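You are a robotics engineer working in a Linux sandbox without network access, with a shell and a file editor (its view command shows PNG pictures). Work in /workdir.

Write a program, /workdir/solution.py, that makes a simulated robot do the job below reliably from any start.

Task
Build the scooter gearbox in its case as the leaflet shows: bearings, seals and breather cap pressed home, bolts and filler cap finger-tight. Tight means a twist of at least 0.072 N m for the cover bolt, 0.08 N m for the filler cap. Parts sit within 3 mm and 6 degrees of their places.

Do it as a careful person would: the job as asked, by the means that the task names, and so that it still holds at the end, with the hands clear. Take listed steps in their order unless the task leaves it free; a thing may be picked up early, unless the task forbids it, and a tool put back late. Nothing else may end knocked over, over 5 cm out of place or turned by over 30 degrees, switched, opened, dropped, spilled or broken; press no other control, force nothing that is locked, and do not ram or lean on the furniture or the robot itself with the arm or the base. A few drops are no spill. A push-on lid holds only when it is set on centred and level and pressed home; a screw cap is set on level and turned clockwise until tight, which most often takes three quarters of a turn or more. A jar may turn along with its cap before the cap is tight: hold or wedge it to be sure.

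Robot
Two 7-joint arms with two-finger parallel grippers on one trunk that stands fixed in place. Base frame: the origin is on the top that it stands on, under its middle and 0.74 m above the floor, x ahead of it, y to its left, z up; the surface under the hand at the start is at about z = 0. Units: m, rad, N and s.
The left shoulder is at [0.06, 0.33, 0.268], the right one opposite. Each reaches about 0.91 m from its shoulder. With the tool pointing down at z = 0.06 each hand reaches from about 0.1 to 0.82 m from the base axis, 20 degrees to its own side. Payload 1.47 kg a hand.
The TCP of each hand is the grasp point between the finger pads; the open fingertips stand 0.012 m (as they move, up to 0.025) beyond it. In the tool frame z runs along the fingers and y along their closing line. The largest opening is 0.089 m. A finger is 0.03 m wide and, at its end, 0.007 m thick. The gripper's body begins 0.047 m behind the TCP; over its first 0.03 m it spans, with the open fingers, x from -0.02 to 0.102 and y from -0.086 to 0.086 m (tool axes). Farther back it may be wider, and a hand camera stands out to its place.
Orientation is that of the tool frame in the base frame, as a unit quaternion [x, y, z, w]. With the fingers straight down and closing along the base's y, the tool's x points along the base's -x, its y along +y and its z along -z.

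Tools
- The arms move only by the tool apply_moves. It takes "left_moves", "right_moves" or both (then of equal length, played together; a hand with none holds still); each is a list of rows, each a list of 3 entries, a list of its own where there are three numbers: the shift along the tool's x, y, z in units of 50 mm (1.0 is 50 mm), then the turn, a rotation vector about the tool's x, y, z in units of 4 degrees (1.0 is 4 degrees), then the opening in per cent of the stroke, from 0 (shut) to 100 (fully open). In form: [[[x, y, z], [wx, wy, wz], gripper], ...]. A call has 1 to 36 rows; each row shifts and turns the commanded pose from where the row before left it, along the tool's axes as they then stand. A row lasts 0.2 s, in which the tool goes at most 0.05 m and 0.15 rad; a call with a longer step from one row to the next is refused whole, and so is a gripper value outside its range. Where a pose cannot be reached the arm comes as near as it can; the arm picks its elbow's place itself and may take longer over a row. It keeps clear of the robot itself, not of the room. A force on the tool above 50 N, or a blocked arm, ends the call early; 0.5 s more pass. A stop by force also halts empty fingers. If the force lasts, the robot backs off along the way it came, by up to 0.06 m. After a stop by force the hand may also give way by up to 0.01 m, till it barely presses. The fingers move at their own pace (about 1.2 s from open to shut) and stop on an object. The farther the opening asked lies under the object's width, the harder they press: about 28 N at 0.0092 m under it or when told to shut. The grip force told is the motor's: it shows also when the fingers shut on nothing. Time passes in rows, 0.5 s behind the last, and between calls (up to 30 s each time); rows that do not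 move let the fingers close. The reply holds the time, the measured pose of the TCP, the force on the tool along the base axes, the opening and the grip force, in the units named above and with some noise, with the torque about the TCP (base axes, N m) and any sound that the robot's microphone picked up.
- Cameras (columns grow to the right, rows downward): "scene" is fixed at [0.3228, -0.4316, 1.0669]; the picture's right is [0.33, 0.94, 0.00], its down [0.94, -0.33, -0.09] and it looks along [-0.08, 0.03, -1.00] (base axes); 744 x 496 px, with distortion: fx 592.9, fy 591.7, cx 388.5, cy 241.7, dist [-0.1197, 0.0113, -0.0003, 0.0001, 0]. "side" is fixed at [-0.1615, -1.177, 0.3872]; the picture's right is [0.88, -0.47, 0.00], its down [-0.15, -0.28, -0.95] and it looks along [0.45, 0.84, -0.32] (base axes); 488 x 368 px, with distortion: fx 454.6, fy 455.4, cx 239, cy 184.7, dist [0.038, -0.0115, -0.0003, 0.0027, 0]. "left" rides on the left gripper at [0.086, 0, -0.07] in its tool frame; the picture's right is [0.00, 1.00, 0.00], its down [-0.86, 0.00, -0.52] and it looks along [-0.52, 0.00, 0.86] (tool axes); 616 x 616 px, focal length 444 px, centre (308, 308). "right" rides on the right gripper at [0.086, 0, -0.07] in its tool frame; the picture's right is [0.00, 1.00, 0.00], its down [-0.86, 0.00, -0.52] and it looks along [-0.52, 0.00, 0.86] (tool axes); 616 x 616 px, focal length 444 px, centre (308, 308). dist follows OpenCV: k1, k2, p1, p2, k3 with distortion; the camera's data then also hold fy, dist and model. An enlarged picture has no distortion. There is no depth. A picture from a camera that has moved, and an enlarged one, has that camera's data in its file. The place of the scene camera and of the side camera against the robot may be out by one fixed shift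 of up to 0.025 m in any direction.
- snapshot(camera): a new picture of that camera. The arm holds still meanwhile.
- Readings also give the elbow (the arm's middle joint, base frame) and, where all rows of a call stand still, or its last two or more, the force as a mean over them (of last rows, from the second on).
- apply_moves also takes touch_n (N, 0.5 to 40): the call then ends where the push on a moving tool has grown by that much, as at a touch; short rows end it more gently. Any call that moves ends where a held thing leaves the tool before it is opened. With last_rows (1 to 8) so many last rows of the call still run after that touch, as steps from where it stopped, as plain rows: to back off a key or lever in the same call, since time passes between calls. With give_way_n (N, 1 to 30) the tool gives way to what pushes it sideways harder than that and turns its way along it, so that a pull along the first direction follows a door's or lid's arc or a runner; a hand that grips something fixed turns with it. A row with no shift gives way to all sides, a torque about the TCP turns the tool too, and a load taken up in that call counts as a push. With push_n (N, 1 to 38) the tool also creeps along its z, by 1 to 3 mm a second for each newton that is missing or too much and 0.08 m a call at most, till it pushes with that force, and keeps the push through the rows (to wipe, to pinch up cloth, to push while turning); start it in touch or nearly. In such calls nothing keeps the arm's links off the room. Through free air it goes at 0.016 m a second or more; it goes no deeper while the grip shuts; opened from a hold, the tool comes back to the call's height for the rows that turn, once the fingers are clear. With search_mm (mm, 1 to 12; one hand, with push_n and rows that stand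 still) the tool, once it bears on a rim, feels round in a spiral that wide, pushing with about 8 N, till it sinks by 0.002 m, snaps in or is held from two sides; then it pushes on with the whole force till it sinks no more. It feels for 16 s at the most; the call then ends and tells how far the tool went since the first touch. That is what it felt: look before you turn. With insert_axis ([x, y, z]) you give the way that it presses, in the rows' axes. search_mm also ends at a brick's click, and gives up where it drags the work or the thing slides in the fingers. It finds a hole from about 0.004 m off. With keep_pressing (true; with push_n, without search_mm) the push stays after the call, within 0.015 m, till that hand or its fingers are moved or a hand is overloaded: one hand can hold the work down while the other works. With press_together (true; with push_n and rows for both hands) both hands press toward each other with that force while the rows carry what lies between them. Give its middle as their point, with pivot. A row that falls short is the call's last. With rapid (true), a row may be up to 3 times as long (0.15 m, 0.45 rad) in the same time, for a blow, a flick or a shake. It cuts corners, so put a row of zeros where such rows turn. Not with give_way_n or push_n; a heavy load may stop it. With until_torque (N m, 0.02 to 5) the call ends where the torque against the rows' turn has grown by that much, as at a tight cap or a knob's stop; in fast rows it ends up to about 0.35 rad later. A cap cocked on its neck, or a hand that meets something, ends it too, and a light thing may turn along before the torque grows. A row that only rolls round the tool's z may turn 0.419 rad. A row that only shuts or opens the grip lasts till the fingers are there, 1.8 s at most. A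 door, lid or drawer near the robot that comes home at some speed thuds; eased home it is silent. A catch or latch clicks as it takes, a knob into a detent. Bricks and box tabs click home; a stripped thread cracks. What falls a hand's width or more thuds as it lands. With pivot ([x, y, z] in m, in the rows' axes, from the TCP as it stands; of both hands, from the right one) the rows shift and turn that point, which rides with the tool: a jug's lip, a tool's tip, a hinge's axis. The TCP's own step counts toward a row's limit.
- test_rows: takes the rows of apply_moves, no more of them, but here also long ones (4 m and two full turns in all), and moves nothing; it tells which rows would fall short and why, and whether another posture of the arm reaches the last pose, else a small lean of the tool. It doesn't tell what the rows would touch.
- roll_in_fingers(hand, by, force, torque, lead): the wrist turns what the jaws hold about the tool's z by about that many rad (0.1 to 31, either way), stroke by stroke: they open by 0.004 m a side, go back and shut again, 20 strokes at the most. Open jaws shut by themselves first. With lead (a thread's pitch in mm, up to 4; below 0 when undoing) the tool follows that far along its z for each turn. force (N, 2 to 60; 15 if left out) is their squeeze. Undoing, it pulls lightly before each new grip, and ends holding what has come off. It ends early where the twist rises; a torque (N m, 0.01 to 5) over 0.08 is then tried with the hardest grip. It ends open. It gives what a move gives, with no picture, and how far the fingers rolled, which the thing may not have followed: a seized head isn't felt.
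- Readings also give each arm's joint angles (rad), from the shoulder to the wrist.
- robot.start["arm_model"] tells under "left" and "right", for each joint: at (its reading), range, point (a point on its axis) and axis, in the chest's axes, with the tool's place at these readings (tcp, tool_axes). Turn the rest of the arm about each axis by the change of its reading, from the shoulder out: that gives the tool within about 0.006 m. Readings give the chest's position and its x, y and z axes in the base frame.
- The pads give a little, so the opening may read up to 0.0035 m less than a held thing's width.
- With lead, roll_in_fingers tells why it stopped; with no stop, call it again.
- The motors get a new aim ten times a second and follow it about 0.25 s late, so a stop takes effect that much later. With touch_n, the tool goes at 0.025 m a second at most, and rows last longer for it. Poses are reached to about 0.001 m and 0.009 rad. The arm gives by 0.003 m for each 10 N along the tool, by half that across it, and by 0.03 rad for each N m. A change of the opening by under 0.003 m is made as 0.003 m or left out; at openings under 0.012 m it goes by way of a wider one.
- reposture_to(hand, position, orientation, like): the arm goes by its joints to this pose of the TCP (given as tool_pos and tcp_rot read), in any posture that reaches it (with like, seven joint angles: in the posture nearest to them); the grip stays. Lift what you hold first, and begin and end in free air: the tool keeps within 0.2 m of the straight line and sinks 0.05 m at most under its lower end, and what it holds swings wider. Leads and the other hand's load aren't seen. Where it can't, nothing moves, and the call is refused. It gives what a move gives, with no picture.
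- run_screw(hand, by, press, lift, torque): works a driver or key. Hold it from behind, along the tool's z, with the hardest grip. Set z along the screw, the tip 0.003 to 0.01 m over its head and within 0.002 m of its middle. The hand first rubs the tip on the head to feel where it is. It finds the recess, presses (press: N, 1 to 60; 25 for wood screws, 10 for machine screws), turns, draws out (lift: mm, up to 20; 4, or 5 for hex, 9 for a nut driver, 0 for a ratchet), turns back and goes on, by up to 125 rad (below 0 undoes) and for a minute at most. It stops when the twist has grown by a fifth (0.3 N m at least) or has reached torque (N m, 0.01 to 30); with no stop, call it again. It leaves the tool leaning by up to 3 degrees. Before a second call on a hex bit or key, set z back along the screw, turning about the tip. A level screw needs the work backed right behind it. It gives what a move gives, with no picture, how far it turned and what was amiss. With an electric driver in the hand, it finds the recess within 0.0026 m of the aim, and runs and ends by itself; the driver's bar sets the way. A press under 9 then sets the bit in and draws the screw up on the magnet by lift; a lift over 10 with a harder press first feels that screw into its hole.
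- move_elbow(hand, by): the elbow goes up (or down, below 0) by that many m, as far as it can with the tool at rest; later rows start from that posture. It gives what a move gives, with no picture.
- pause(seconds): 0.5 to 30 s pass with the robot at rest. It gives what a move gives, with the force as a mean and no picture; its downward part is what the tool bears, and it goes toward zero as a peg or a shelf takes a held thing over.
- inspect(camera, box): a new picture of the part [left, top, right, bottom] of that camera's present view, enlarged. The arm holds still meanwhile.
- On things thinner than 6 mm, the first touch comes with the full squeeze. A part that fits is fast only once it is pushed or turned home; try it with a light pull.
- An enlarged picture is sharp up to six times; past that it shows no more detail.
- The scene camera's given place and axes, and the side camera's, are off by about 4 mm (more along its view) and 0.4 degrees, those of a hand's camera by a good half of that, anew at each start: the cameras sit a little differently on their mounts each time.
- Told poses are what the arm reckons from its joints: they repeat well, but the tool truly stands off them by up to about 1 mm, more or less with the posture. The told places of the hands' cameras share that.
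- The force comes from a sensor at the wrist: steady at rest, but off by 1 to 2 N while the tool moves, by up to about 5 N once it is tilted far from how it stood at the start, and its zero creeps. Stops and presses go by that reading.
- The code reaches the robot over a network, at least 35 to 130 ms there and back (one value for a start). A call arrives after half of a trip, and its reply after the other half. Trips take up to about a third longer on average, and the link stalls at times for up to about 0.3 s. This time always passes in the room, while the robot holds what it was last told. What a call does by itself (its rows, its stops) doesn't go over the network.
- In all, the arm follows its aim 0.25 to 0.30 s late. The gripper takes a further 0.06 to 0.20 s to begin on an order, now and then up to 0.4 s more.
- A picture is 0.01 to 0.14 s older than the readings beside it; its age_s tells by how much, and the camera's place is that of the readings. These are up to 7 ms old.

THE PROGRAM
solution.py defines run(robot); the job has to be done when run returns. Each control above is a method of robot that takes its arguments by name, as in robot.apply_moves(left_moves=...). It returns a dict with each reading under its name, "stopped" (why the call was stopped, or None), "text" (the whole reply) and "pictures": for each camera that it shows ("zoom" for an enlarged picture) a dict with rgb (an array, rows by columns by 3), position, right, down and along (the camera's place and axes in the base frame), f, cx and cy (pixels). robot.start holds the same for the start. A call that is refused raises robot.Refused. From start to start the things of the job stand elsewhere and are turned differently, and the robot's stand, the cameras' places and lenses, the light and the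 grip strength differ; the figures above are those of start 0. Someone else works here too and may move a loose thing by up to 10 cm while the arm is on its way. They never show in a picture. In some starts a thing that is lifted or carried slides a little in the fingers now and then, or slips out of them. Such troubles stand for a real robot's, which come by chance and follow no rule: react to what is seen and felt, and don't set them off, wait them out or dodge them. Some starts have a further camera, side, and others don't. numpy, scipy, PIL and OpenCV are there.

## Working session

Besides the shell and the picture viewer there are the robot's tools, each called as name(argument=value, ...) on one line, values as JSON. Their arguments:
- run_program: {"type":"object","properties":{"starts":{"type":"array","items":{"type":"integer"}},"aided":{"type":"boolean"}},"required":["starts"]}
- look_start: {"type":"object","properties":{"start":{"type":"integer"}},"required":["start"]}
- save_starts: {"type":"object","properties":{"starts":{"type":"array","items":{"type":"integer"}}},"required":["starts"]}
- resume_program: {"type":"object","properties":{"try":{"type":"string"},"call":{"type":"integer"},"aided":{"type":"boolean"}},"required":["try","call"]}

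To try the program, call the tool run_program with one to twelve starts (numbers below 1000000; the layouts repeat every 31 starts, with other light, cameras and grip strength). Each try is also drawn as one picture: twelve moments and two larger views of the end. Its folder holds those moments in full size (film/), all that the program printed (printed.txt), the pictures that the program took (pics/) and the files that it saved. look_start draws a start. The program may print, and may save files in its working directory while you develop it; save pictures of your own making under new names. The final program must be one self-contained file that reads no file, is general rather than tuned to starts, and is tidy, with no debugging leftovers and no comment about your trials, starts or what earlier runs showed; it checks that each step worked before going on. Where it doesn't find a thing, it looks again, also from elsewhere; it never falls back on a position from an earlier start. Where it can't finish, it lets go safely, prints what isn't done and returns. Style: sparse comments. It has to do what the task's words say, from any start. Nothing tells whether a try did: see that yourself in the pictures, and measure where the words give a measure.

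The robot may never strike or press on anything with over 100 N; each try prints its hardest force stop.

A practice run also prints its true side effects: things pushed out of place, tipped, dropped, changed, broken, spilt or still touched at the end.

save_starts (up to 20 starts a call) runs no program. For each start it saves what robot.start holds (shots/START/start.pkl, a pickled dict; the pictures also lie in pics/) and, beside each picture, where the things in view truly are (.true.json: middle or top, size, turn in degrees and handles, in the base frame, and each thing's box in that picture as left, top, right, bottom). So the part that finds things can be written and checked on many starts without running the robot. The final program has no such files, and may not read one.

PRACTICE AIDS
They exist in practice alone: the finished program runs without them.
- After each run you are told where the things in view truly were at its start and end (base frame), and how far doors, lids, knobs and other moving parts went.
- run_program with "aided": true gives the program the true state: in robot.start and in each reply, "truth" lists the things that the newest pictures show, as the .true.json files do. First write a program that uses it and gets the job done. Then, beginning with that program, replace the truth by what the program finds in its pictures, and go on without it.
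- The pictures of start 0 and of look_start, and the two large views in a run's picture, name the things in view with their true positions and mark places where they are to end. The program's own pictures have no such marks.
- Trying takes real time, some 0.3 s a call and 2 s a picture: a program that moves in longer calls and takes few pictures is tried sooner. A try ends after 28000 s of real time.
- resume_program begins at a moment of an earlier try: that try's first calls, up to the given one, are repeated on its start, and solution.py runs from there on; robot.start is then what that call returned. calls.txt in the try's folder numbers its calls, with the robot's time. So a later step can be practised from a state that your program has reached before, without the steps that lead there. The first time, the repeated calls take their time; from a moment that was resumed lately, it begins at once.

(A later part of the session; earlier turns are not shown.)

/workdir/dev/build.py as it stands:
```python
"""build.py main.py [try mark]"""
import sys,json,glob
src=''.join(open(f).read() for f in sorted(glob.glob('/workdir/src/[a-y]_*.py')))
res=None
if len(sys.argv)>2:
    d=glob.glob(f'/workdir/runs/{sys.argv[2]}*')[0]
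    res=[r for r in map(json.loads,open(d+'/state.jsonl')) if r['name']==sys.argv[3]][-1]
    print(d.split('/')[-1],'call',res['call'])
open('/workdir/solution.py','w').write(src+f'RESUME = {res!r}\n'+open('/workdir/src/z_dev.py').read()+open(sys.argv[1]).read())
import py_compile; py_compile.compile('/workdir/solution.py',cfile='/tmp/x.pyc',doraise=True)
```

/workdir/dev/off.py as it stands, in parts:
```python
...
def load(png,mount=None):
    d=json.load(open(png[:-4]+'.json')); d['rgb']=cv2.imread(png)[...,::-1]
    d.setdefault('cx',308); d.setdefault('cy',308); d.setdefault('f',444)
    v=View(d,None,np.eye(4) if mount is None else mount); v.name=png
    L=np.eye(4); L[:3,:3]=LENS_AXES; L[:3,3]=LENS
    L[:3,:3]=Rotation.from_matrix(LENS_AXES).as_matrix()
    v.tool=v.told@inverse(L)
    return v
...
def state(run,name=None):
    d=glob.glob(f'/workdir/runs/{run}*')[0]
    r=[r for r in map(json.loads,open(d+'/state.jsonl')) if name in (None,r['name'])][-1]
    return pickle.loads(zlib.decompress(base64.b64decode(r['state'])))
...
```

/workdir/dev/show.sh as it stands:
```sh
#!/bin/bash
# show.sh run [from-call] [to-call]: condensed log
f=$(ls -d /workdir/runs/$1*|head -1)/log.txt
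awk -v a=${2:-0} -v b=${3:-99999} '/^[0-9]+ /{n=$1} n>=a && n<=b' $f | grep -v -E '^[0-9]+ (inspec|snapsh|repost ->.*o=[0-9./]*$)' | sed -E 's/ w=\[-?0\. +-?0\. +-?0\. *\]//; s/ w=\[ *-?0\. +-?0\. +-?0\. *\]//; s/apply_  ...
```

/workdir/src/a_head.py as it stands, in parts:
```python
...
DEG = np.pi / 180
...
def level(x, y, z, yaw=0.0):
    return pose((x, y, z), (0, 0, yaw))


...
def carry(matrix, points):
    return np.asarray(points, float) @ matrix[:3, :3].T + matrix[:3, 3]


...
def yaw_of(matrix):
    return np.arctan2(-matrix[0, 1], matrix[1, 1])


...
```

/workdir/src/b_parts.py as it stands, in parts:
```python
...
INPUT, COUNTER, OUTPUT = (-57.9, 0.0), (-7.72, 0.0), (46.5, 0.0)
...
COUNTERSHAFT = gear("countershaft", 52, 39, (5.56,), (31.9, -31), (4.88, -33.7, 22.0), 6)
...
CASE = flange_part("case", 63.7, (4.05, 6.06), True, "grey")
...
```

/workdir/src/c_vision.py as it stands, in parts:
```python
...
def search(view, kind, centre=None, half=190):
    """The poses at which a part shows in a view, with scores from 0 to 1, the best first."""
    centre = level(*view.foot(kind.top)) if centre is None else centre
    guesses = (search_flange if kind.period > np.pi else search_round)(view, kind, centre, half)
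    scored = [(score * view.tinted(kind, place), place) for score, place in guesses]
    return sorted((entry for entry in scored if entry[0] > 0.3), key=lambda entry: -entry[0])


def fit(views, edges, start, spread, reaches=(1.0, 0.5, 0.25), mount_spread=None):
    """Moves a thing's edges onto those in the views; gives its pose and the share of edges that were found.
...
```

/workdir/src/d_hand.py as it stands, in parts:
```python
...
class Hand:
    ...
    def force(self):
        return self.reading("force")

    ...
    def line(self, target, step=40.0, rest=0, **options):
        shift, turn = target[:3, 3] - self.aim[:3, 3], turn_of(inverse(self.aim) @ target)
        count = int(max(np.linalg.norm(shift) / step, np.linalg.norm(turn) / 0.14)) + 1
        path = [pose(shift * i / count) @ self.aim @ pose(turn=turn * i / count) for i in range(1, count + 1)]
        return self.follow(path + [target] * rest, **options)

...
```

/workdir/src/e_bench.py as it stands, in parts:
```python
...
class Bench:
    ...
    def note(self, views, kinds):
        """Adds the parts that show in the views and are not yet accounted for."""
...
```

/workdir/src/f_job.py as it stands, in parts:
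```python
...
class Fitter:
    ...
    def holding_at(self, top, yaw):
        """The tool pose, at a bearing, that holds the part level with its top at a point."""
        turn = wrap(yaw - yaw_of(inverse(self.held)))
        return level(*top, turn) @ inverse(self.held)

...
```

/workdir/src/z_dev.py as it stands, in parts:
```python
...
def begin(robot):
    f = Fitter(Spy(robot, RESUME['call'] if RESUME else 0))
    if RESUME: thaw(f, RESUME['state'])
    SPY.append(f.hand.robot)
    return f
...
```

View /workdir/start0/pics/000_scene.png

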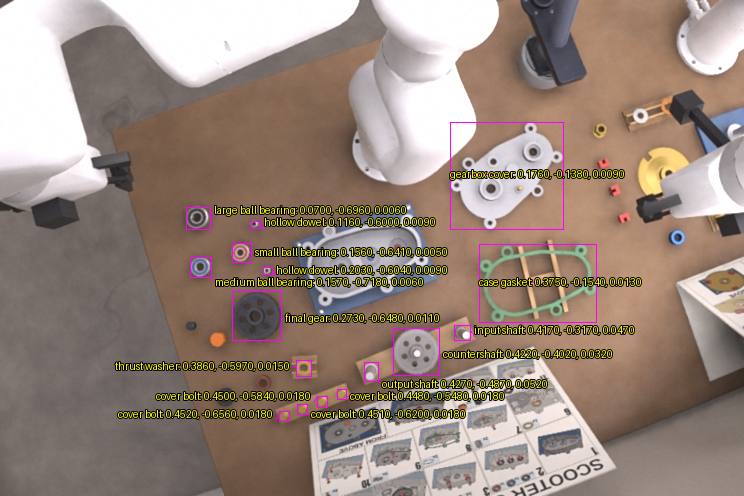

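```bash
cd /workdir && dev/show.sh 012 319 | cut -c1-200; ls runs/012_start0/pics | tr '\n' ' '; cat dev/mont.py
```

```text
319 r4 d=[ 0. 0. -15.] g=0.0 -> t=437 p=[ 295.7 -412.4 108.6] yaw=-165.2 tilt=[ 0.1 -0.2] F=[-0.4 0. 0. ] T=[-0.01 -0.07 -0.01] o=0.0/23
320 r1 d=[ 0.1 0. -30. ] g=0.0 -> t=438 p=[ 296. -412.7 139. ] yaw=-165.1 tilt=[ 0.4 -0.1] F=[-0.3 -0.2 0.2] T=[ 0.02 -0.06 -0.01] o=0.0/23
 rest [-1.01 -0.14 1.1 ] [1.9 0.32] 0.43
322 r1 d=[0. 0. 0.] g=0.0 -> t=438 p=[ 295.8 -412.7 138.6] yaw=-165.2 tilt=[ 0.1 -0.1] F=[-0.5 0.1 -0.1] T=[-0.02 -0.07 0. ] o=0.0/23
===== dowelTrue at call 322
323 r3 d=[ 0.2 0.1 -101.5] g=24.0 -> t=440 p=[ 294.9 -412.8 240.5] yaw=-165.2 tilt=[ 0.2 -0.1] F=[-0.2 0. 0. ] T=[ 0. -0.04 -0.01] o=24.0/0
325 r5 d=[ 0. 0. 152.2] g=24.0 -> t=443 p=[ 203.9 -604.6 87.5] yaw=-169.9 tilt=[-0. 0.1] F=[-0.2 -0.2 0.2] T=[ 0.02 -0.04 -0.01] o=24.0/0
 look dowel [-1.97 0.86 -0.95] 0.94
327 r3 d=[-1.8 -1.2 38. ] g=24.0 touch_n=5 -> t=446 p=[ 202.1 -604.2 49.4] yaw=-170.0 tilt=[-0. 0.1] F=[-0.5 0.1 0.1] T=[-0.01 -0.08 -0.01] o=24.0/0
328 r7 d=[ 0. 0. 16.] g=24.0 touch_n=5 -> t=448 p=[ 202.2 -604.2 33.4] yaw=-169.9 tilt=[0. 0.] F=[-0.5 -0.3 0.5] T=[ 0.02 -0.08 -0.01] o=24.0/0
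 ref [0.01 0.14 0.4 ] [-0.25 -0.12] 1.00
330 r2 d=[0. 0. 0.] g=0.0 -> t=449 p=[ 202.2 -604.2 33.4] yaw=-169.9 tilt=[0. 0.] F=[-0.5 0. 0.3] T=[-0.03 -0.09 -0.01] o=12.0/28
 grip 12.00 [-0.21 -0.18 -0.4 ]
331 r6 d=[ 0. 0. -25.] g=0.0 -> t=451 p=[ 202. -604. 58.1] yaw=-169.9 tilt=[0. 0.] F=[-0.5 -0.1 0.2] T=[ 0.02 -0.08 -0.01] o=12.0/28
332 r5 d=[ 0. 0. -181.2] g=0.0 -> t=453 p=[ 202.1 -604.1 239.1] yaw=-169.9 tilt=[0.1 0.1] F=[-0.9 -0.2 -0.1] T=[ 0.03 -0.14 -0.01] o=12.0/28
334 r4 d=[ 0.1 0. 84. ] g=0.0 -> t=458 p=[ 179.4 -475.2 156.3] yaw=14.8 tilt=[0.1 0. ] F=[-0.4 -0.1 0.1] T=[ 0.01 -0.07 -0.01] o=12.0/27
 hold [ 0.22 0. 16.35] [ 1.27 0.13 15.05] [ 2.76 -0.62] 0.41
 locate [ 0.28 -0.11 0.71] 0.07 0.74
337 r4 d=[-3.1 0.1 48.6] w=[0.6 2.8 0. ] g=0.0 touch_n=8 -> t=461 p=[ 181.5 -474.6 107.5] yaw=14.8 tilt=[-2.4 -1.3] F=[ 0. -0.8 1. ] T=[ 0.1 -0.02 -0.02] o=12.0/28
338 r3 d=[-0.4 0.1 8. ] g=0.0 touch_n=8 -> t=463 p=[ 181. -474.2 99.3] yaw=14.8 tilt=[-2.4 -1.3] F=[-0.4 0.1 0.2] T=[-0.02 -0.07 0. ] o=12.0/28
 lined [ -0.26 0.12 -18.11]
339 r8 d=[-0.7 0.2 15. ] g=0.0 touch_n=6 -> t=464 p=[ 181.2 -474.6 97.7] yaw=14.8 tilt=[-2.4 -1.3] F=[-0.3 0. 0.7] T=[-0.01 -0.04 -0.01] o=12.0/28 STOP row 3: touch
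 sunk [-0.1 -0.27 13.29] [-0.3 0. 0.7]
 bear [-0.1 -0.27 9.29] [-0.3 0. 0.7]
340 r1 d=[-0. 0. 1.3] g=0.0 -> t=465 p=[ 181.2 -474.6 97.7] yaw=14.8 tilt=[-2.4 -1.3] F=[-1.5 1.1 3.4] T=[ 0.01 -0.03 0. ] o=12.0/28
 bear [-0.1 -0.27 9.29] [-1.5 1.1 3.4]
341 r1 d=[ 0.1 -0. -1.5] g=0.0 -> t=466 p=[ 181.2 -474.6 97.7] yaw=14.8 tilt=[-2.4 -1.3] F=[-0.6 0.2 0.7] T=[-0.02 -0.09 -0.01] o=12.0/28
343 r2 d=[0. 0. 0.] g=18.0 -> t=467 p=[ 181.2 -474.6 97.7] yaw=14.8 tilt=[-2.4 -1.3] F=[-0.2 -0.3 0.4] T=[ 0.04 -0.04 0. ] o=17.7/0
344 r3 d=[ 0.7 -0.2 -14. ] g=18.0 -> t=468 p=[ 181.6 -474.8 111.7] yaw=14.8 tilt=[-2.4 -1.3] F=[-0.7 0. -0.3] T=[ 0. -0.1 -0.02] o=17.7/0
345 r2 d=[0. 0. 0.] g=0.0 -> t=470 p=[ 181.6 -474.8 111.6] yaw=14.8 tilt=[-2.4 -1.3] F=[-0.5 -0.1 0. ] T=[ 0.02 -0.09 -0.02] o=0.0/23
346 r11 d=[-0.8 0.2 16. ] g=0.0 touch_n=4 -> t=472 p=[ 182.2 -475.6 104.6] yaw=14.8 tilt=[-2.5 -1.4] F=[-0.8 0.1 1. ] T=[-0.02 -0.12 0. ] o=0.0/23 STOP row 8: touch
 tips 6.97
347 r2 d=[0. 0.1 1.5] g=0.0 -> t=473 p=[ 182. -475.7 104.4] yaw=14.8 tilt=[-2.5 -1.4] F=[-1. -0.6 2.8] T=[-0.03 -0.08 -0.01] o=0.0/22
348 r1 d=[ 0.1 -0. 1. ] g=0.0 -> t=474 p=[ 181.9 -475.8 104.4] yaw=14.9 tilt=[-2.2 -1.4] F=[1. 0.4 4.8] T=[ 0. -0.07 -0.01] o=0.0/23
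 tips 6.77 [1. 0.4 4.8]
349 r2 d=[-0.3 0. 2.4] g=0.0 -> t=475 p=[ 182. -475.7 104.2] yaw=14.9 tilt=[-2.3 -1.6] F=[-3.4 0.2 11.9] T=[0.02 0.06 0. ] o=0.0/23
 tips 6.57 [-3.4 0.2 11.9]
350 r2 d=[0.3 0.2 2.7] g=0.0 -> t=476 p=[ 182. -476. 104.1] yaw=14.8 tilt=[-2.5 -1.4] F=[-4. 5.3 17.5] T=[0.12 0.09 0. ] o=0.0/23
351 r1 d=[0.3 0.9 1.1] g=0.0 -> t=476 p=[ 182.1 -475.8 104.1] yaw=14.9 tilt=[-2.4 -1.5] F=[-3.4 3.7 18.5] T=[0.08 0.08 0.01] o=0.0/23
352 r1 d=[0.3 0.6 0.8] g=0.0 -> t=477 p=[ 182.1 -475.8 104.1] yaw=14.9 tilt=[-2.2 -1.7] F=[-2.1 3.3 19.7] T=[0.08 0.03 0.02] o=0.0/23
 tips 6.47 [-2.1 3.3 19.7]
353 r4 d=[ 0.7 -0.2 -15. ] g=0.0 -> t=479 p=[ 179.7 -473.7 109.5] yaw=14.7 tilt=[-2.4 -1.3] F=[-0.4 0.7 0. ] T=[-0.09 -0.06 0. ] o=0.0/23
354 r1 d=[ 1.4 -0.3 -30. ] g=0.0 -> t=480 p=[ 179.7 -473.1 139.3] yaw=14.7 tilt=[-2.4 -1.5] F=[-0.5 -0.1 0.5] T=[ 0. -0.09 -0.01] o=0.0/23
 rest [-0.9 0.59 -0.25] [0.55 0.47] 0.37
356 r1 d=[0. 0. 0.] g=0.0 -> t=481 p=[ 179.6 -473.1 140.2] yaw=14.8 tilt=[-2.4 -1.3] F=[-0.3 0. 0.3] T=[-0.01 -0.06 -0.01] o=0.0/23
===== dowelFalse at call 356
157_zoom.json 157_zoom.png 158_zoom.json 158_zoom.png 161_zoom.json 161_zoom.png 162_zoom.json 162_zoom.png 166_zoom.json 166_zoom.png 169_zoom.json 169_zoom.png 176_zoom.json 176_zoom.png 177_right.json 177_right.png 188_right.json 188_right.png 192_zoom.json 192_zoom.png 198_zoom.json 198_zoom.png 201_zoom.json 201_zoom.png 208_zoom.json 208_zoom.png 209_right.json 209_right.png 218_right.json 218_right.png 223_zoom.json 223_zoom.png 228_zoom.json 228_zoom.png 231_zoom.json 231_zoom.png 238_zoom.json 238_zoom.png 239_right.json 239_right.png 248_right.json 248_right.png 252_zoom.json 252_zoom.png 257_zoom.json 257_zoom.png 261_zoom.json 261_zoom.png 267_zoom.json 267_zoom.png 268_right.json 268_right.png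 282_right.json 282_right.png 286_zoom.json 286_zoom.png 291_zoom.json 291_zoom.png 294_zoom.json 294_zoom.png 301_zoom.json 301_zoom.png 302_right.json 302_right.png 318_right.json 318_right.png 322_zoom.json 322_zoom.png 327_zoom.json 327_zoom.png 330_zoom.json 330_zoom.png 337_zoom.json 337_zoom.png 338_right.json 338_right.png 346_right.json 346_right.png 361_zoom.json 361_zoom.png 366_zoom.json 366_zoom.png 369_zoom.json 369_zoom.png 376_zoom.json 376_zoom.png 377_right.json 377_right.png 383_right.json 383_right.png 396_zoom.json 396_zoom.png import sys, cv2, numpy as np, os
out=sys.argv[1]; cols=int(sys.argv[2]); sz=int(sys.argv[3]); fs=sys.argv[4:]
ims=[]
for f in fs:
    im=cv2.imread(f); h,w=im.shape[:2]; s=sz/max(h,w); im=cv2.resize(im,(int(w*s),int(h*s)),interpolation=cv2.INTER_AREA)
    c=np.zeros((sz,sz,3),np.uint8); c[:im.shape[0],:im.shape[1]]=im
    cv2.putText(c,os.path.basename(f)[:-4],(5,18),0,0.55,(0,255,255),1); ims.append(c)
while len(ims)%cols: ims.append(ims[0]*0)
cv2.imwrite(out,np.vstack([np.hstack(ims[i:i+cols]) for i in range(0,len(ims),cols)]))
```

```bash
cd /workdir/runs/012_start0 && python ../../dev/mont.py /tmp/m.jpg 3 616 fit_0199.jpg fit_0205.jpg fit_0206.jpg fit_0218.jpg fit_0148.jpg fit_0142.jpg
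```

```text
(no output)
```

View /tmp/m.jpg

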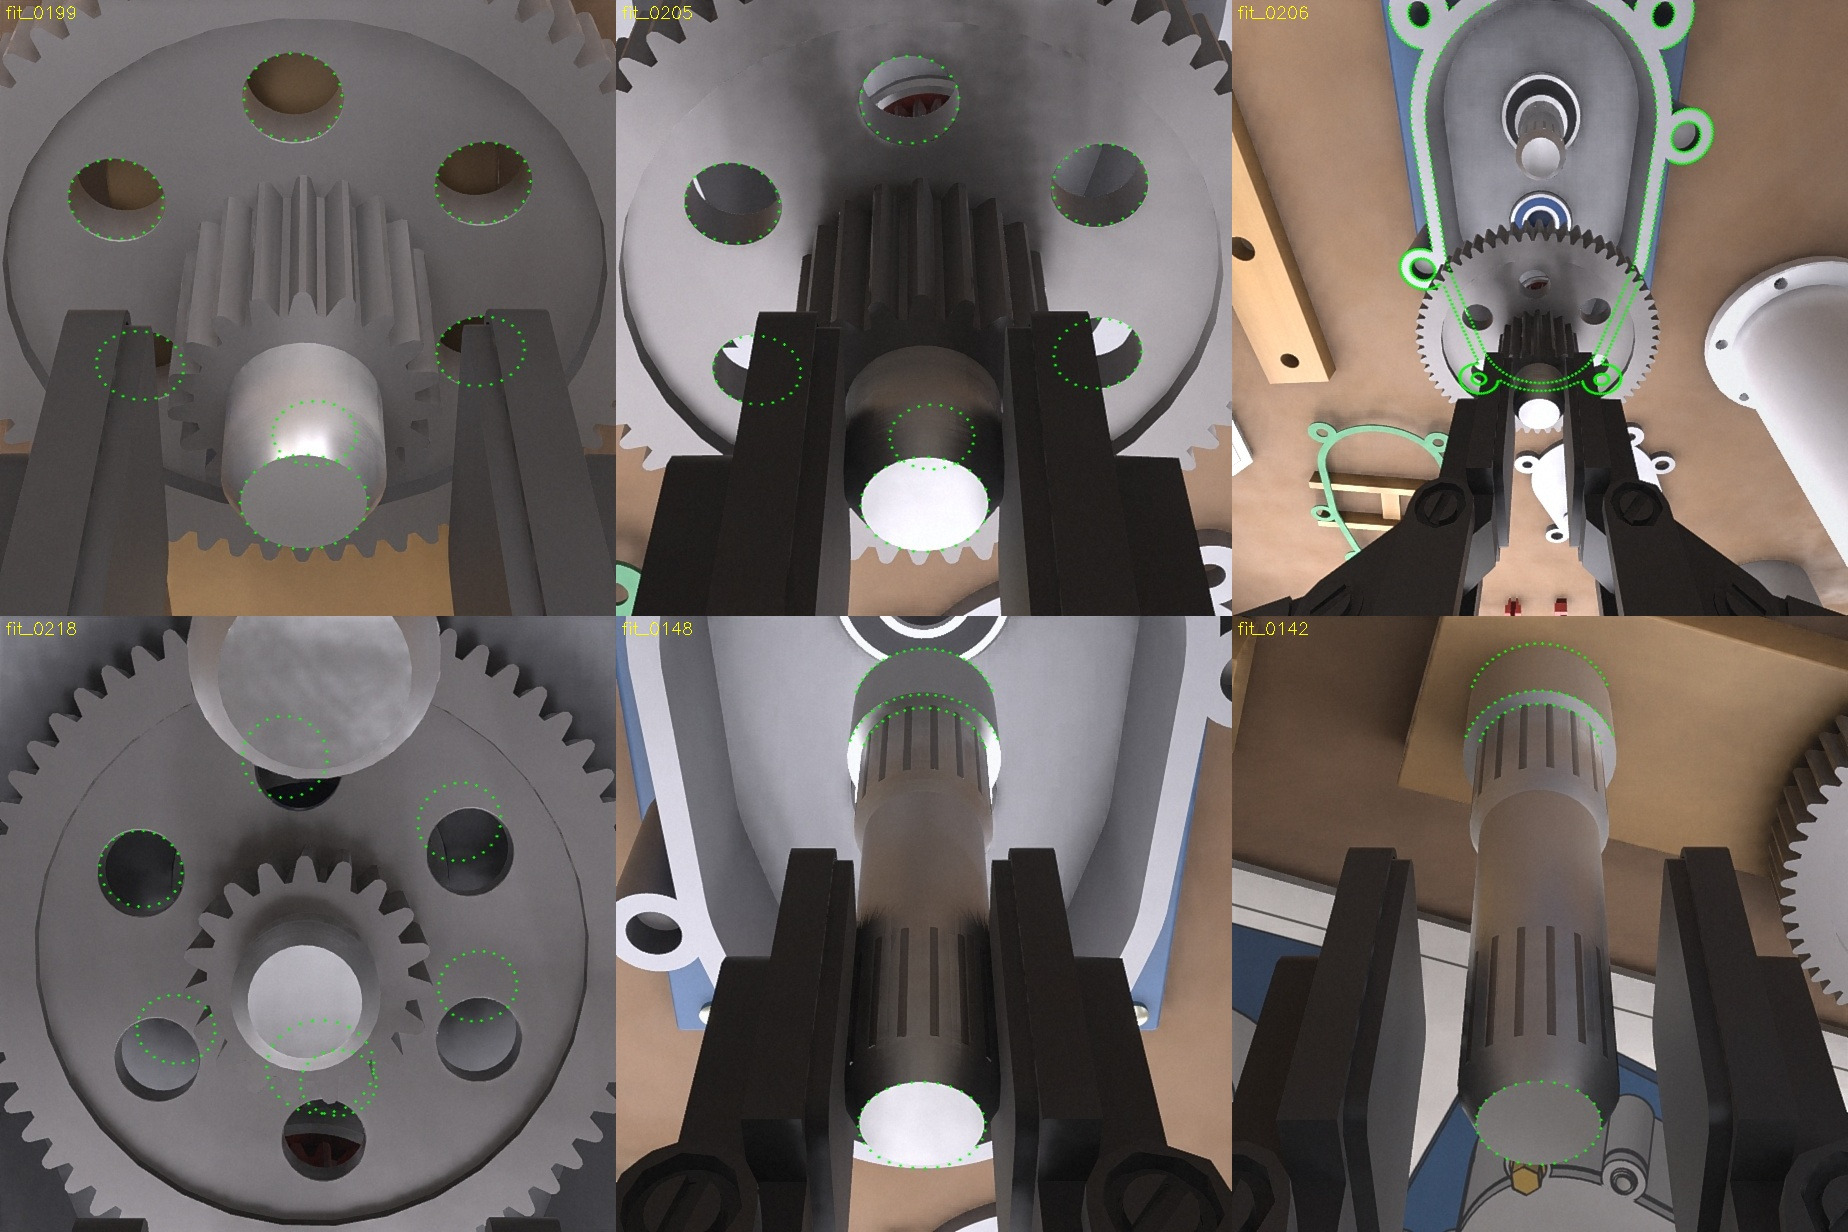

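```bash
cd /workdir/runs/012_start0 && python ../../dev/mont.py /tmp/m.jpg 3 616 fit_0171.jpg fit_0177.jpg fit_0191.jpg pics/248_right.png pics/252_zoom.png pics/282_right.png; cat ../../dev/t5.py | head -30; python - <<'E'
import json,glob
f=glob.glob('/workdir/shots/0/pics/*scene.true.json')[0]
for t in json.load(open(f))['things']: print(t)
E
```

```text
exec(open('/workdir/dev/off.py').read())
m=state('011')['mount']; P=pics('011'); vs=[load(p,m) for p in P]
S=[load(p,m) for p in pics('010')[:12]]
def holes(R,r,z): return np.vstack([circle(5,z,R*np.cos(a),R*np.sin(a))+np.c_[(r-5)*circle(5,0)[:,3:5],np.zeros((25,4))] for a in np.arange(6)*np.pi/3])
def circ(r,z,side=0):
    c=circle(16,z,side=side); c[:,:2]*=r/16; return c
mk=lambda p: np.vstack([circ(p[0],0),circ(p[1],p[2],-1),circ(p[1],p[3],-1),holes(p[4],p[5],p[3])])
sp=np.array([1,1,.3,.003,.003,.05])
hold=vs[7].tool@pose((-.14,0,14.8),(0,np.pi,0))
obs=[(vs[6],level(421.6,-402.2,58,33*DEG),sp),(vs[7],level(*hold[:3,3],(33+180)*DEG),sp)]
for v in S[4:8]:
    g=search(v,COUNTERSHAFT)[:1]
    if g and g[0][0]>.7: obs.append((v,level(*g[0][1][:3,3],33*DEG),sp))
p,poses=refine(obs,mk,[5.54,31.7,-30.5,-33,21.6,5.0],np.array([.1,.5,1,1,.5,.3]),(1.5,1,.5,.3))
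print(p,[ (P[:3,3],P[:2,2]/DEG) for P in poses])
ims=[draw(o[0],[(mk(p),P,(0,255,0))]) for o,P in zip(obs,poses)][:3]
mk=lambda p: np.vstack([circ(p[0],0),circ(p[6],0),circ(p[1],p[2],-1),circ(p[1],p[3],-1),holes(p[4],p[5],p[3])])
hold=vs[10].tool@pose((.1,0,15.7),(0,np.pi,0))
obs=[(vs[9],level(272.1,-648.5,22,26*DEG),sp),(vs[10],level(*hold[:3,3],(26)*DEG),sp)]
for v in S[2:4]:
    g=search(v,FINAL_GEAR)[:1]
    if g and g[0][0]>.6: obs.append((v,level(*g[0][1][:3,3],26*DEG),sp))
p,poses=refine(obs,mk,[10,34.7,-10,-13,24.4,5.9,15.04],np.array([.1,.5,1,1,.5,.3,.05]),(1.5,1,.5,.3))
print(p,[ (P[:3,3],P[:2,2]/DEG) for P in poses])
ims2=[draw(o[0],[(mk(p),P,(0,255,0))]) for o,P in zip(obs,poses)][:3]
cv2.imwrite('/tmp/t.jpg',np.vstack([np.hstack(ims),np.hstack(ims2)]))
{'name': 'input shaft', 'centre': [0.417, -0.317, 0.047], 'size': [0.021, 0.021, 0.082], 'yaw': -87.0, 'tilt': 0, 'foot_top_z': [0.006, 0.088], 'box': [454, 325, 470, 340]}
{'name': 'countershaft', 'centre': [0.422, -0.402, 0.032], 'size': [0.077, 0.077, 0.052], 'yaw': -87.0, 'tilt': 0, 'foot_top_z': [0.006, 0.058], 'box': [393, 328, 439, 375]}
{'name': 'output shaft', 'centre': [0.427, -0.487, 0.052], 'size': [0.024, 0.024, 0.092], 'yaw': -87.0, 'tilt': 0, 'foot_top_z': [0.006, 0.098], 'box': [364, 362, 378, 381]}
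{'name': 'final gear', 'centre': [0.273, -0.648, 0.011], 'size': [0.084, 0.084, 0.022], 'yaw': -94.0, 'tilt': 0, 'foot_top_z': [0.0, 0.022], 'box': [232, 291, 281, 340]}
{'name': 'thrust washer', 'centre': [0.386, -0.597, 0.015], 'size': [0.026, 0.026, 0.002], 'yaw': -106.0, 'tilt': 0, 'foot_top_z': [0.014, 0.016], 'box': [296, 360, 311, 376]}
{'name': 'hollow dowel', 'centre': [0.116, -0.6, 0.009], 'size': [0.012, 0.012, 0.018], 'yaw': -68.0, 'tilt': 0, 'foot_top_z': [0.0, 0.018], 'box': [251, 221, 260, 228]}
{'name': 'hollow dowel', 'centre': [0.203, -0.604, 0.009], 'size': [0.012, 0.012, 0.018], 'yaw': -57.0, 'tilt': 0, 'foot_top_z': [0.0, 0.018], 'box': [263, 267, 272, 274]}
{'name': 'case gasket', 'centre': [0.375, -0.154, 0.013], 'size': [0.199, 0.14, 0.002], 'yaw': -97.0, 'tilt': 0, 'foot_top_z': [0.012, 0.014], 'box': [479, 244, 596, 322]}
{'name': 'gearbox cover', 'centre': [0.176, -0.138, 0.009], 'size': [0.199, 0.14, 0.018], 'yaw': -68.0, 'tilt': 0, 'foot_top_z': [0.0, 0.018], 'box': [450, 122, 563, 229]}
{'name': 'small ball bearing', 'centre': [0.156, -0.641, 0.005], 'size': [0.032, 0.031, 0.01], 'yaw': -98.0, 'tilt': 0, 'foot_top_z': [0.0, 0.01], 'box': [232, 243, 251, 262]}
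{'name': 'medium ball bearing', 'centre': [0.157, -0.718, 0.006], 'size': [0.035, 0.034, 0.011], 'yaw': -82.0, 'tilt': 0, 'foot_top_z': [0.0, 0.011], 'box': [190, 257, 211, 277]}
{'name': 'large ball bearing', 'centre': [0.07, -0.696, 0.006], 'size': [0.04, 0.039, 0.012], 'yaw': -77.0, 'tilt': 0, 'foot_top_z': [0.0, 0.012], 'box': [186, 207, 210, 229]}
{'name': 'cover bolt', 'centre': [0.448, -0.548, 0.018], 'size': [0.017, 0.017, 0.036], 'yaw': -88.0, 'tilt': 0, 'foot_top_z': [0.0, 0.036], 'box': [337, 389, 346, 399]}
{'name': 'cover bolt', 'centre': [0.45, -0.584, 0.018], 'size': [0.017, 0.017, 0.036], 'yaw': -88.0, 'tilt': 0, 'foot_top_z': [0.0, 0.036], 'box': [317, 396, 327, 407]}
{'name': 'cover bolt', 'centre': [0.451, -0.62, 0.018], 'size': [0.017, 0.017, 0.036], 'yaw': -88.0, 'tilt': 0, 'foot_top_z': [0.0, 0.036], 'box': [297, 404, 307, 414]}
{'name': 'cover bolt', 'centre': [0.452, -0.656, 0.018], 'size': [0.017, 0.017, 0.036], 'yaw': -88.0, 'tilt': 0, 'foot_top_z': [0.0, 0.036], 'box': [279, 411, 289, 421]}
```

View /tmp/m.jpg

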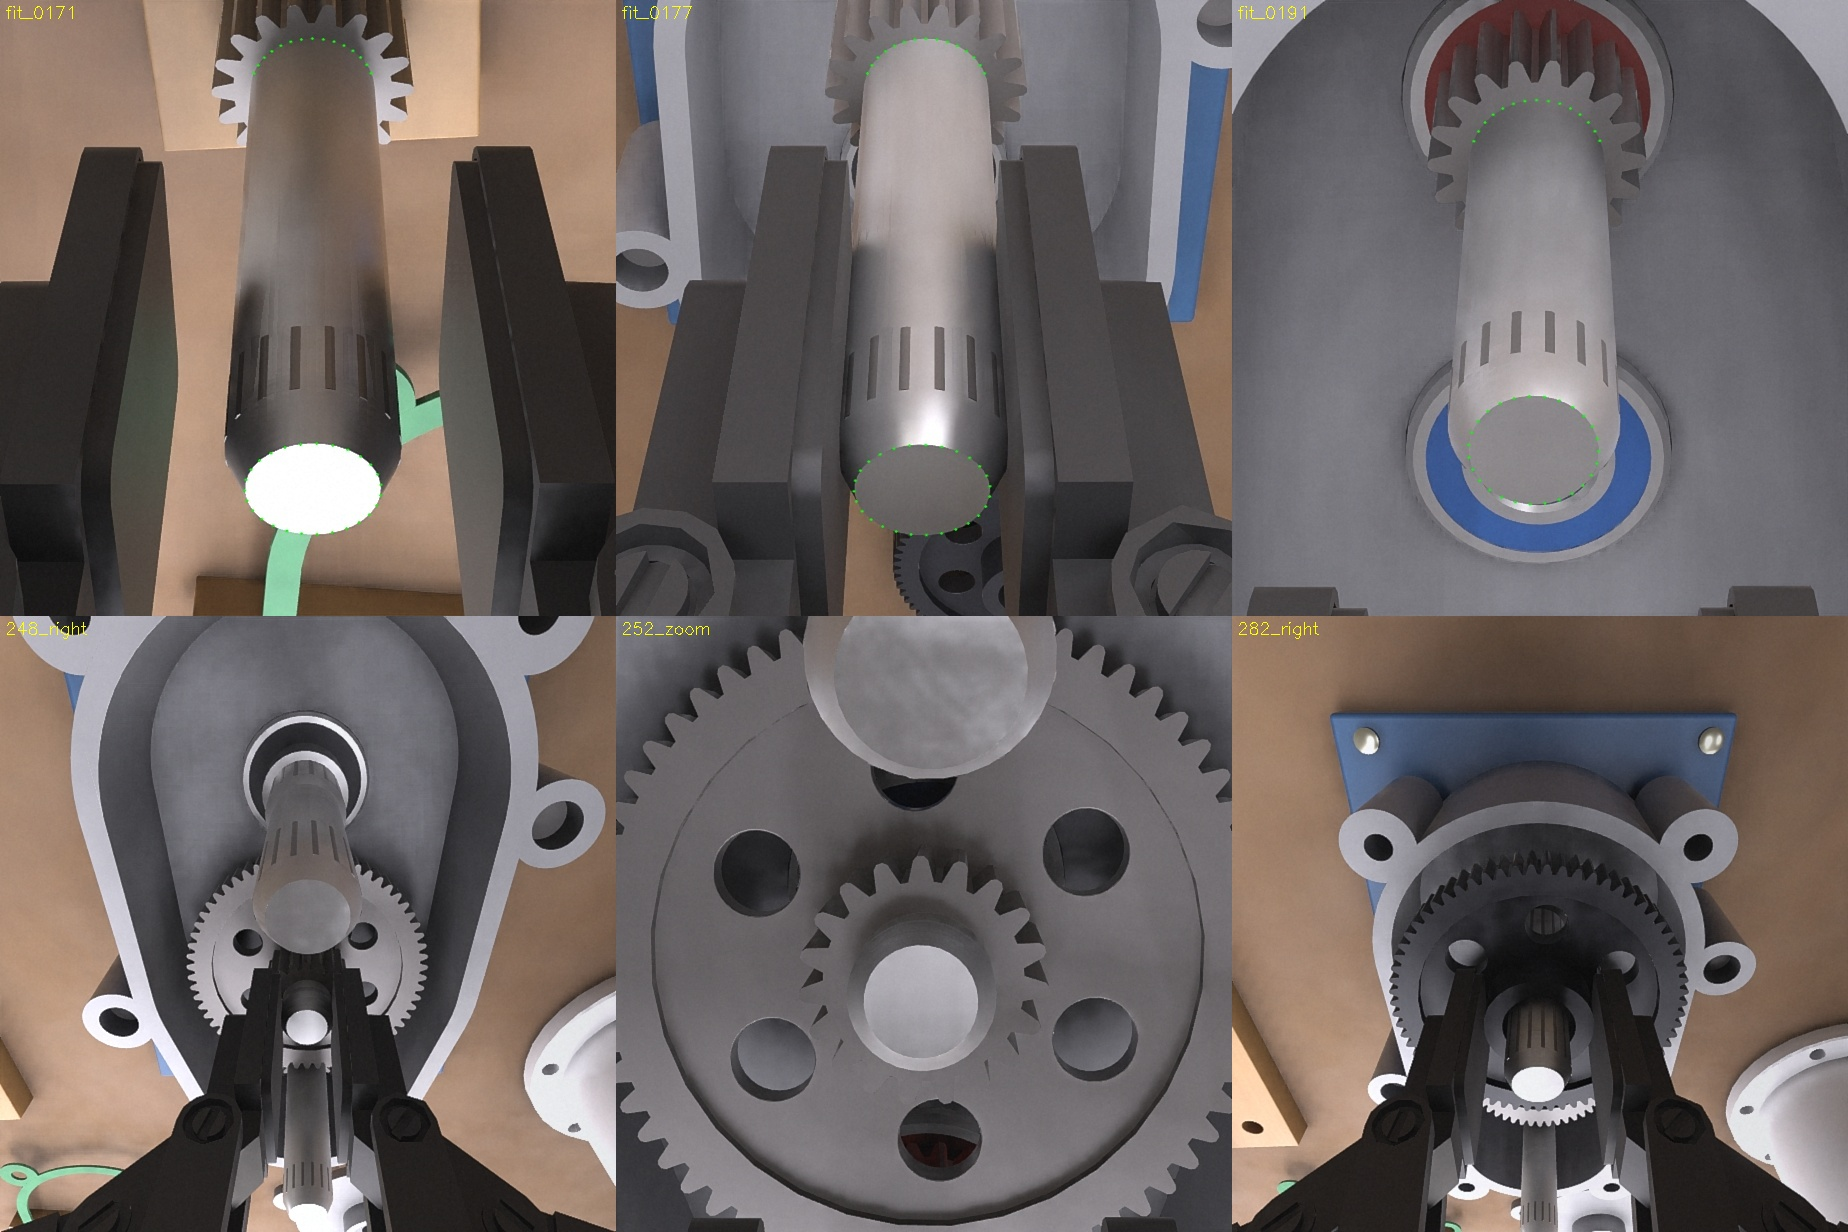

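```bash
cd /workdir && cat > /tmp/a.py <<'E'
exec(open('/workdir/dev/off.py').read())
s=state('012'); m=s['mount']; case=s['bench']['case']; print(case[:3,3],yaw_of(case)/DEG)
for n,c in (('in',INPUT),('co',COUNTER),('out',OUTPUT)): print(n,carry(case,(*c,0)))
v=load('/workdir/runs/012_start0/pics/252_zoom.png',m)
for z in (76,78,80):
  for sc,g in search(v,COUNTERSHAFT,level(240,-423,z),12)[:1]:
    r,sh=fit([v],COUNTERSHAFT.edges,g,(2,2,2,.05,.05,.05),(2,1,.5,.25)); print(z,sc,r[:3,3],r[:2,2]/DEG,sh,carry(r,(0,0,-52)))
E
python /tmp/a.py; cat runs/012_start0/printed.txt | tail; grep -n "^21[0-3]" runs/012_start0/calls.txt | cut -c1-400; ls runs/012_start0/film; ls pics | head -30
```

```text
[ 240.43 -430.3    63.7 ] -90.1107810106126
in [ 240.55 -372.4    63.88]
co [ 240.45 -422.58   63.72]
out [ 240.34 -476.8    63.56]
76 0.38091722305796827 [ 240.07 -415.79   73.67] [0.74 0.29] 0.23976608187134502 [ 239.4  -416.05   21.67]
78 0.45044904773533345 [ 240.24 -418.44   77.78] [0.37 1.08] 0.2807017543859649 [ 239.91 -419.43   25.79]
80 0.46735049880938934 [ 240.48 -422.07   83.43] [0.51 1.19] 0.3684210526315789 [ 240.01 -423.15   31.45]
210:210 311.8 s apply_moves
211:211 312.6 s apply_moves
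212:212 313.4 s apply_moves
213:213 314.3 s apply_moves
00_199s.png
01_213s.png
02_237s.png
03_250s.png
04_280s.png
05_297s.png
06_330s.png
07_350s.png
08_388s.png
09_410s.png
10_457s.png
11_481s.png
a.jpg
b.jpg
leaf.png
m0.jpg
m1.jpg
m2.jpg
```

```bash
cd /workdir && cat > dev/m3.py <<'E'
def tr(hand, *names):
    for t in hand.robot.snapshot(camera='right').get('truth', []):
        if any(n in t['name'] for n in names): note('T', t['name'], t['centre'], t['yaw'], t['tilt'], t['foot_top_z'])
def run(robot):
    f = begin(robot); hand, bench = f.hand, f.bench
    yaw = yaw_of(bench.case) + 180 * DEG
    seat = carry(bench.case, (*COUNTER, 71 - CASE.top)); note(seat)
    hand.line(f.holding_at(seat + (0, 0, 22), yaw), step=15)
    tr(hand, 'shaft', 'bearing')
    for h in range(20, -1, -1):
        hand.line(f.holding_at(seat + (0, 0, h), yaw), step=1.1, rest=2)
        note(h, f.top - seat)
        if h % 3 == 0: tr(hand, 'input shaft', 'countershaft')
        if hand.force[2] > 8: break
    tr(hand, 'input shaft', 'countershaft')
    note(hand.reply['text'])
E
python dev/build.py dev/m3.py 012 'countershaft above'
```

```text
012_start0 call 207
```

resume_program(try="012_start0", call=207, aided=true)

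```text
start 0: the program ran to its end; ended at 333 s after 31 calls; force stops 0; side effects: gb counter is still touched; picture: runs/013_start0/film.png
truly, at the start (base frame, m): input shaft middle [0.417, -0.317, 0.047], turned -87.0 degrees; countershaft middle [0.422, -0.402, 0.032], turned -87.0 degrees; output shaft middle [0.427, -0.487, 0.052], turned -87.0 degrees; final gear middle [0.273, -0.648, 0.011], turned -94.0 degrees; thrust washer middle [0.386, -0.597, 0.015], turned -106.0 degrees; hollow dowel middle [0.116, -0.6, 0.009], turned -68.0 degrees; hollow dowel middle [0.203, -0.604, 0.009], turned -57.0 degrees; case gasket middle [0.375, -0.154, 0.013], turned -97.0 degrees; gearbox cover middle [0.176, -0.138, 0.009], turned -68.0 degrees; small ball bearing middle [0.156, -0.641, 0.005], turned -98.0 degrees; medium ball bearing middle [0.157, -0.718, 0.006], turned -82.0 degrees; large ball bearing middle [0.07, -0.696, 0.006], turned -77.0 degrees; cover bolt middle [0.448, -0.548, 0.018], turned -88.0 degrees; cover bolt middle [0.45, -0.584, 0.018], turned -88.0 degrees; cover bolt middle [0.451, -0.62, 0.018], turned -88.0 degrees; cover bolt middle [0.452, -0.656, 0.018], turned -88.0 degrees
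truly, at the end (base frame, m): input shaft middle [0.24, -0.373, 0.059], turned 94.0 degrees; countershaft middle [0.24, -0.423, 0.045], turned 93.0 degrees; output shaft middle [0.24, -0.477, 0.066], turned -16.0 degrees; final gear middle [0.273, -0.648, 0.011], turned -94.0 degrees; thrust washer middle [0.386, -0.597, 0.015], turned -106.0 degrees; hollow dowel middle [0.116, -0.6, 0.009], turned -68.0 degrees; hollow dowel middle [0.203, -0.604, 0.009], turned -57.0 degrees; case gasket middle [0.375, -0.154, 0.013], turned -97.0 degrees; gearbox cover middle [0.176, -0.138, 0.009], turned -68.0 degrees; small ball bearing middle [0.24, -0.373, 0.021], turned -142.0 degrees; medium ball bearing middle [0.24, -0.423, 0.022], turned 108.0 degrees; large ball bearing middle [0.24, -0.477, 0.022], turned -78.0 degrees; cover bolt middle [0.448, -0.548, 0.018], turned -88.0 degrees; cover bolt middle [0.45, -0.584, 0.018], turned -88.0 degrees; cover bolt middle [0.451, -0.62, 0.018], turned -88.0 degrees; cover bolt middle [0.452, -0.656, 0.018], turned -88.0 degrees
```

```bash
cd /workdir && dev/show.sh 013 | cut -c1-200
```

```text
 [ 240.43 -422.6 71.02]
208 r6 d=[-0.6 -0.8 81.3] w=[-1. 0.5 0. ] g=0.0 -> t=306 p=[ 240.8 -422.3 108.2] yaw=90.0 tilt=[-0.6 0. ] F=[-0.5 0. -3.6] T=[ 0. -0.08 -0.01] o=14.7/28
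 T input shaft [0.24, -0.373, 0.059] 94.00 0 [0.018, 0.1]
 T countershaft [0.241, -0.422, 0.067] 93.00 0 [0.04, 0.093]
 T output shaft [0.24, -0.477, 0.066] -16.00 0 [0.02, 0.112]
 T small ball bearing [0.24, -0.373, 0.021] -142.00 0 [0.016, 0.026]
 T medium ball bearing [0.24, -0.423, 0.022] 108.00 0 [0.016, 0.027]
 T large ball bearing [0.24, -0.477, 0.022] -78.00 0 [0.016, 0.028]
210 r4 d=[-0. -0. 2.] g=0.0 -> t=308 p=[ 240.1 -422. 106.2] yaw=90.0 tilt=[-0.5 0. ] F=[-0.2 0.1 -3.4] T=[-0.02 -0.03 0. ] o=14.7/27
 20 [-0.53 0.05 20.26]
211 r3 d=[-0. -0. 1.] g=0.0 -> t=309 p=[ 240.4 -421.9 104.9] yaw=90.0 tilt=[-0.5 0. ] F=[-0.2 0. -3.6] T=[-0.01 -0.04 -0.01] o=14.7/28
 19 [-0.23 0.15 18.96]
212 r3 d=[-0. -0. 1.] g=0.0 -> t=310 p=[ 240. -422. 103.8] yaw=90.0 tilt=[-0.5 0. ] F=[-0.1 0.1 -3.4] T=[-0.02 -0.02 0. ] o=14.7/28
 18 [-0.63 0.05 17.86]
 T input shaft [0.24, -0.373, 0.059] 94.00 0 [0.018, 0.1]
 T countershaft [0.24, -0.422, 0.062] 93.00 0 [0.036, 0.088]
214 r3 d=[-0. -0. 1.] g=0.0 -> t=312 p=[ 240.1 -422. 103.8] yaw=90.0 tilt=[-0.5 0. ] F=[-0.2 -0.1 -3.6] T=[ 0. -0.04 0. ] o=14.7/28
 17 [-0.53 0.05 17.86]
215 r3 d=[-0. -0. 1.] g=0.0 -> t=313 p=[ 240.4 -422.1 102.6] yaw=90.0 tilt=[-0.5 0. ] F=[ 0.1 -0.3 -3.5] T=[ 0.04 0.01 -0.01] o=14.7/28
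 16 [-0.23 -0.05 16.66]
216 r3 d=[-0. -0. 1.] g=0.0 -> t=314 p=[ 240.3 -421.9 101.5] yaw=90.0 tilt=[-0.5 0. ] F=[-0.2 -0.1 -3.2] T=[ 0.02 -0.03 0. ] o=14.7/28
 15 [-0.33 0.15 15.56]
 T input shaft [0.24, -0.373, 0.059] 94.00 0 [0.018, 0.1]
 T countershaft [0.24, -0.422, 0.06] 93.00 0 [0.034, 0.086]
218 r3 d=[-0. -0. 1.] g=0.0 -> t=315 p=[ 240.3 -421.9 100.5] yaw=90.0 tilt=[-0.5 0. ] F=[-0.3 -0.1 -3.7] T=[ 0. -0.06 -0.01] o=14.7/28
 14 [-0.33 0.15 14.56]
219 r3 d=[-0. -0. 1.] g=0.0 -> t=317 p=[ 240.9 -422.3 99.1] yaw=90.0 tilt=[-0.6 -0.1] F=[-0.2 0.3 -3.4] T=[-0.05 -0.03 -0.01] o=14.7/28
 13 [ 0.25 -0.27 13.16]
220 r3 d=[-0. -0. 1.] g=0.0 -> t=318 p=[ 240.7 -422.3 98.3] yaw=90.0 tilt=[-0.5 0. ] F=[-0.2 -0.1 -3.1] T=[ 0. -0.03 -0.01] o=14.7/28
 12 [ 0.07 -0.25 12.36]
 T input shaft [0.24, -0.373, 0.059] 94.00 0 [0.018, 0.1]
 T countershaft [0.241, -0.422, 0.056] 93.00 0 [0.03, 0.083]
222 r3 d=[-0. -0. 1.] g=0.0 -> t=319 p=[ 240.6 -422.3 97.2] yaw=90.0 tilt=[-0.5 0. ] F=[-0.3 -0.1 -3.1] T=[ 0.02 -0.06 -0.01] o=14.7/28
 11 [-0.03 -0.25 11.26]
223 r3 d=[-0. -0. 1.] g=0.0 -> t=320 p=[ 240.4 -422.2 95.9] yaw=90.0 tilt=[-0.5 0. ] F=[-0.3 0.1 -3.5] T=[-0.02 -0.05 -0.01] o=14.7/28
 10 [-0.23 -0.15 9.96]
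224 r3 d=[-0. -0. 1.] g=0.0 -> t=322 p=[ 240.5 -422. 95. ] yaw=90.0 tilt=[-0.6 -0.1] F=[ 0.1 0.2 -3.4] T=[-0.04 0.01 -0.01] o=14.7/28
 9 [-0.15 0.03 9.06]
 T input shaft [0.24, -0.373, 0.059] 94.00 0 [0.018, 0.1]
 T countershaft [0.24, -0.422, 0.053] 93.00 0 [0.027, 0.079]
226 r3 d=[-0. -0. 1.] g=0.0 -> t=323 p=[ 240.4 -421.9 94. ] yaw=90.0 tilt=[-0.6 -0.1] F=[-0.4 -0.2 -3. ] T=[ 0.02 -0.07 -0.01] o=14.7/28
 8 [-0.25 0.13 8.06]
227 r3 d=[-0. -0. 1.] g=0.0 -> t=324 p=[ 240.4 -421.9 94. ] yaw=90.0 tilt=[-0.6 -0.1] F=[-0.6 -0.1 -3.3] T=[ 0. -0.1 -0.01] o=14.7/28
 7 [-0.25 0.13 8.06]
228 r3 d=[-0. -0. 1.] g=0.0 -> t=325 p=[ 240.3 -422.4 93.1] yaw=90.0 tilt=[-0.6 -0.2] F=[-0.9 -0.9 -1.1] T=[-0.07 0.02 -0.01] o=14.7/28
 6 [-0.35 -0.42 7.16]
 T input shaft [0.24, -0.373, 0.059] 94.00 0 [0.018, 0.1]
 T countershaft [0.24, -0.423, 0.051] 93.00 0 [0.025, 0.077]
230 r3 d=[-0. -0. 1.] g=0.0 -> t=327 p=[ 239.8 -422.3 90.7] yaw=90.0 tilt=[-0.6 -0.3] F=[-0.1 -1. -3.6] T=[ 0.03 -0.01 0. ] o=14.7/28
 5 [-0.87 -0.34 4.76]
231 r3 d=[-0. -0. 1.] g=0.0 -> t=328 p=[ 240.1 -422.4 91. ] yaw=90.0 tilt=[-0.7 -0.2] F=[-0.3 -0.4 -3.1] T=[ 0.04 -0.02 -0.01] o=14.7/28
 4 [-0.59 -0.42 5.06]
232 r3 d=[-0. -0. 1.] g=0.0 -> t=329 p=[ 240.4 -421.9 89.7] yaw=90.0 tilt=[-0.7 -0.4] F=[-1.3 -2.2 -2.6] T=[-0.11 0.03 -0.01] o=14.7/28
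 3 [-0.29 0.04 3.76]
 T input shaft [0.24, -0.373, 0.059] 94.00 0 [0.018, 0.1]
 T countershaft [0.24, -0.422, 0.048] 93.00 1 [0.021, 0.075]
234 r3 d=[-0. -0. 1.] g=0.0 -> t=330 p=[ 240.2 -421.7 88.5] yaw=90.0 tilt=[-0.6 -0.3] F=[-0.4 -1. -3.2] T=[-0.02 -0.03 -0.02] o=14.7/28
 2 [-0.47 0.26 2.56]
235 r3 d=[-0. -0. 1.] g=0.0 -> t=332 p=[ 240.1 -421.9 87.2] yaw=90.0 tilt=[-0.7 -0.2] F=[-0.3 -0.7 -3.4] T=[ 0.03 -0.07 -0.01] o=14.7/28
 1 [-0.59 0.08 1.26]
236 r3 d=[-0. -0. 1.] g=0.0 -> t=333 p=[ 240.2 -422. 87.1] yaw=90.0 tilt=[-0.6 -0.2] F=[-0.4 -0.6 -0.4] T=[ 0. -0.08 -0.02] o=14.7/28
 0 [-0.45 -0.02 1.16]
 T input shaft [0.24, -0.373, 0.059] 94.00 0 [0.018, 0.1]
 T countershaft [0.24, -0.423, 0.045] 93.00 1 [0.018, 0.072]
 T input shaft [0.24, -0.373, 0.059] 94.00 0 [0.018, 0.1]
 T countershaft [0.24, -0.423, 0.045] 93.00 1 [0.018, 0.072]
 t: 332.9
left_tool_pos: [0.3199, 0.1704, 0.4005]
left_tcp_rot: [0.172, 0.985, 0.0, -0.002]
left_force: [0.7, -0.5, -0.3]
left_mean force: [0.7, -0.62, -0.38]
left_torque: [0.07, 0.11, 0.0]
left_opening: 0.0888
left_grip_force: 0.1
left_joint angles: [0.648, -0.545, -0.063, 2.042, -0.033, 1.646, -2.897]
left_elbow: [-0.023, 0.3969, 0.5461]
right_tool_pos: [0.2402, -0.422, 0.0871]
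right_tcp_rot: [-0.707, 0.707, 0.002, -0.005]
right_force: [-0.4, -0.6, -0.4]
right_mean force: [-0.47, -0.52, -0.95]
right_torque: [0.0, -0.08, -0.02]
right_opening: 0.0147
right_grip_force: 27.6
right_joint angles: [-0.482, -0.817, 0.024, 3.122, 0.012, 0.843, 1.098]
right_elbow: [-0.0971, -0.2468, 0.507]
right joints allow a turn about the tool's z of: [2.269, -4.887]
chest position: [-0.0, -0.0001, 0.2678]
chest axes: [[1.0, 0.0, 0.0], [0.0, 1.0, 0.0], [0.0, 0.0, 1.0]]
```

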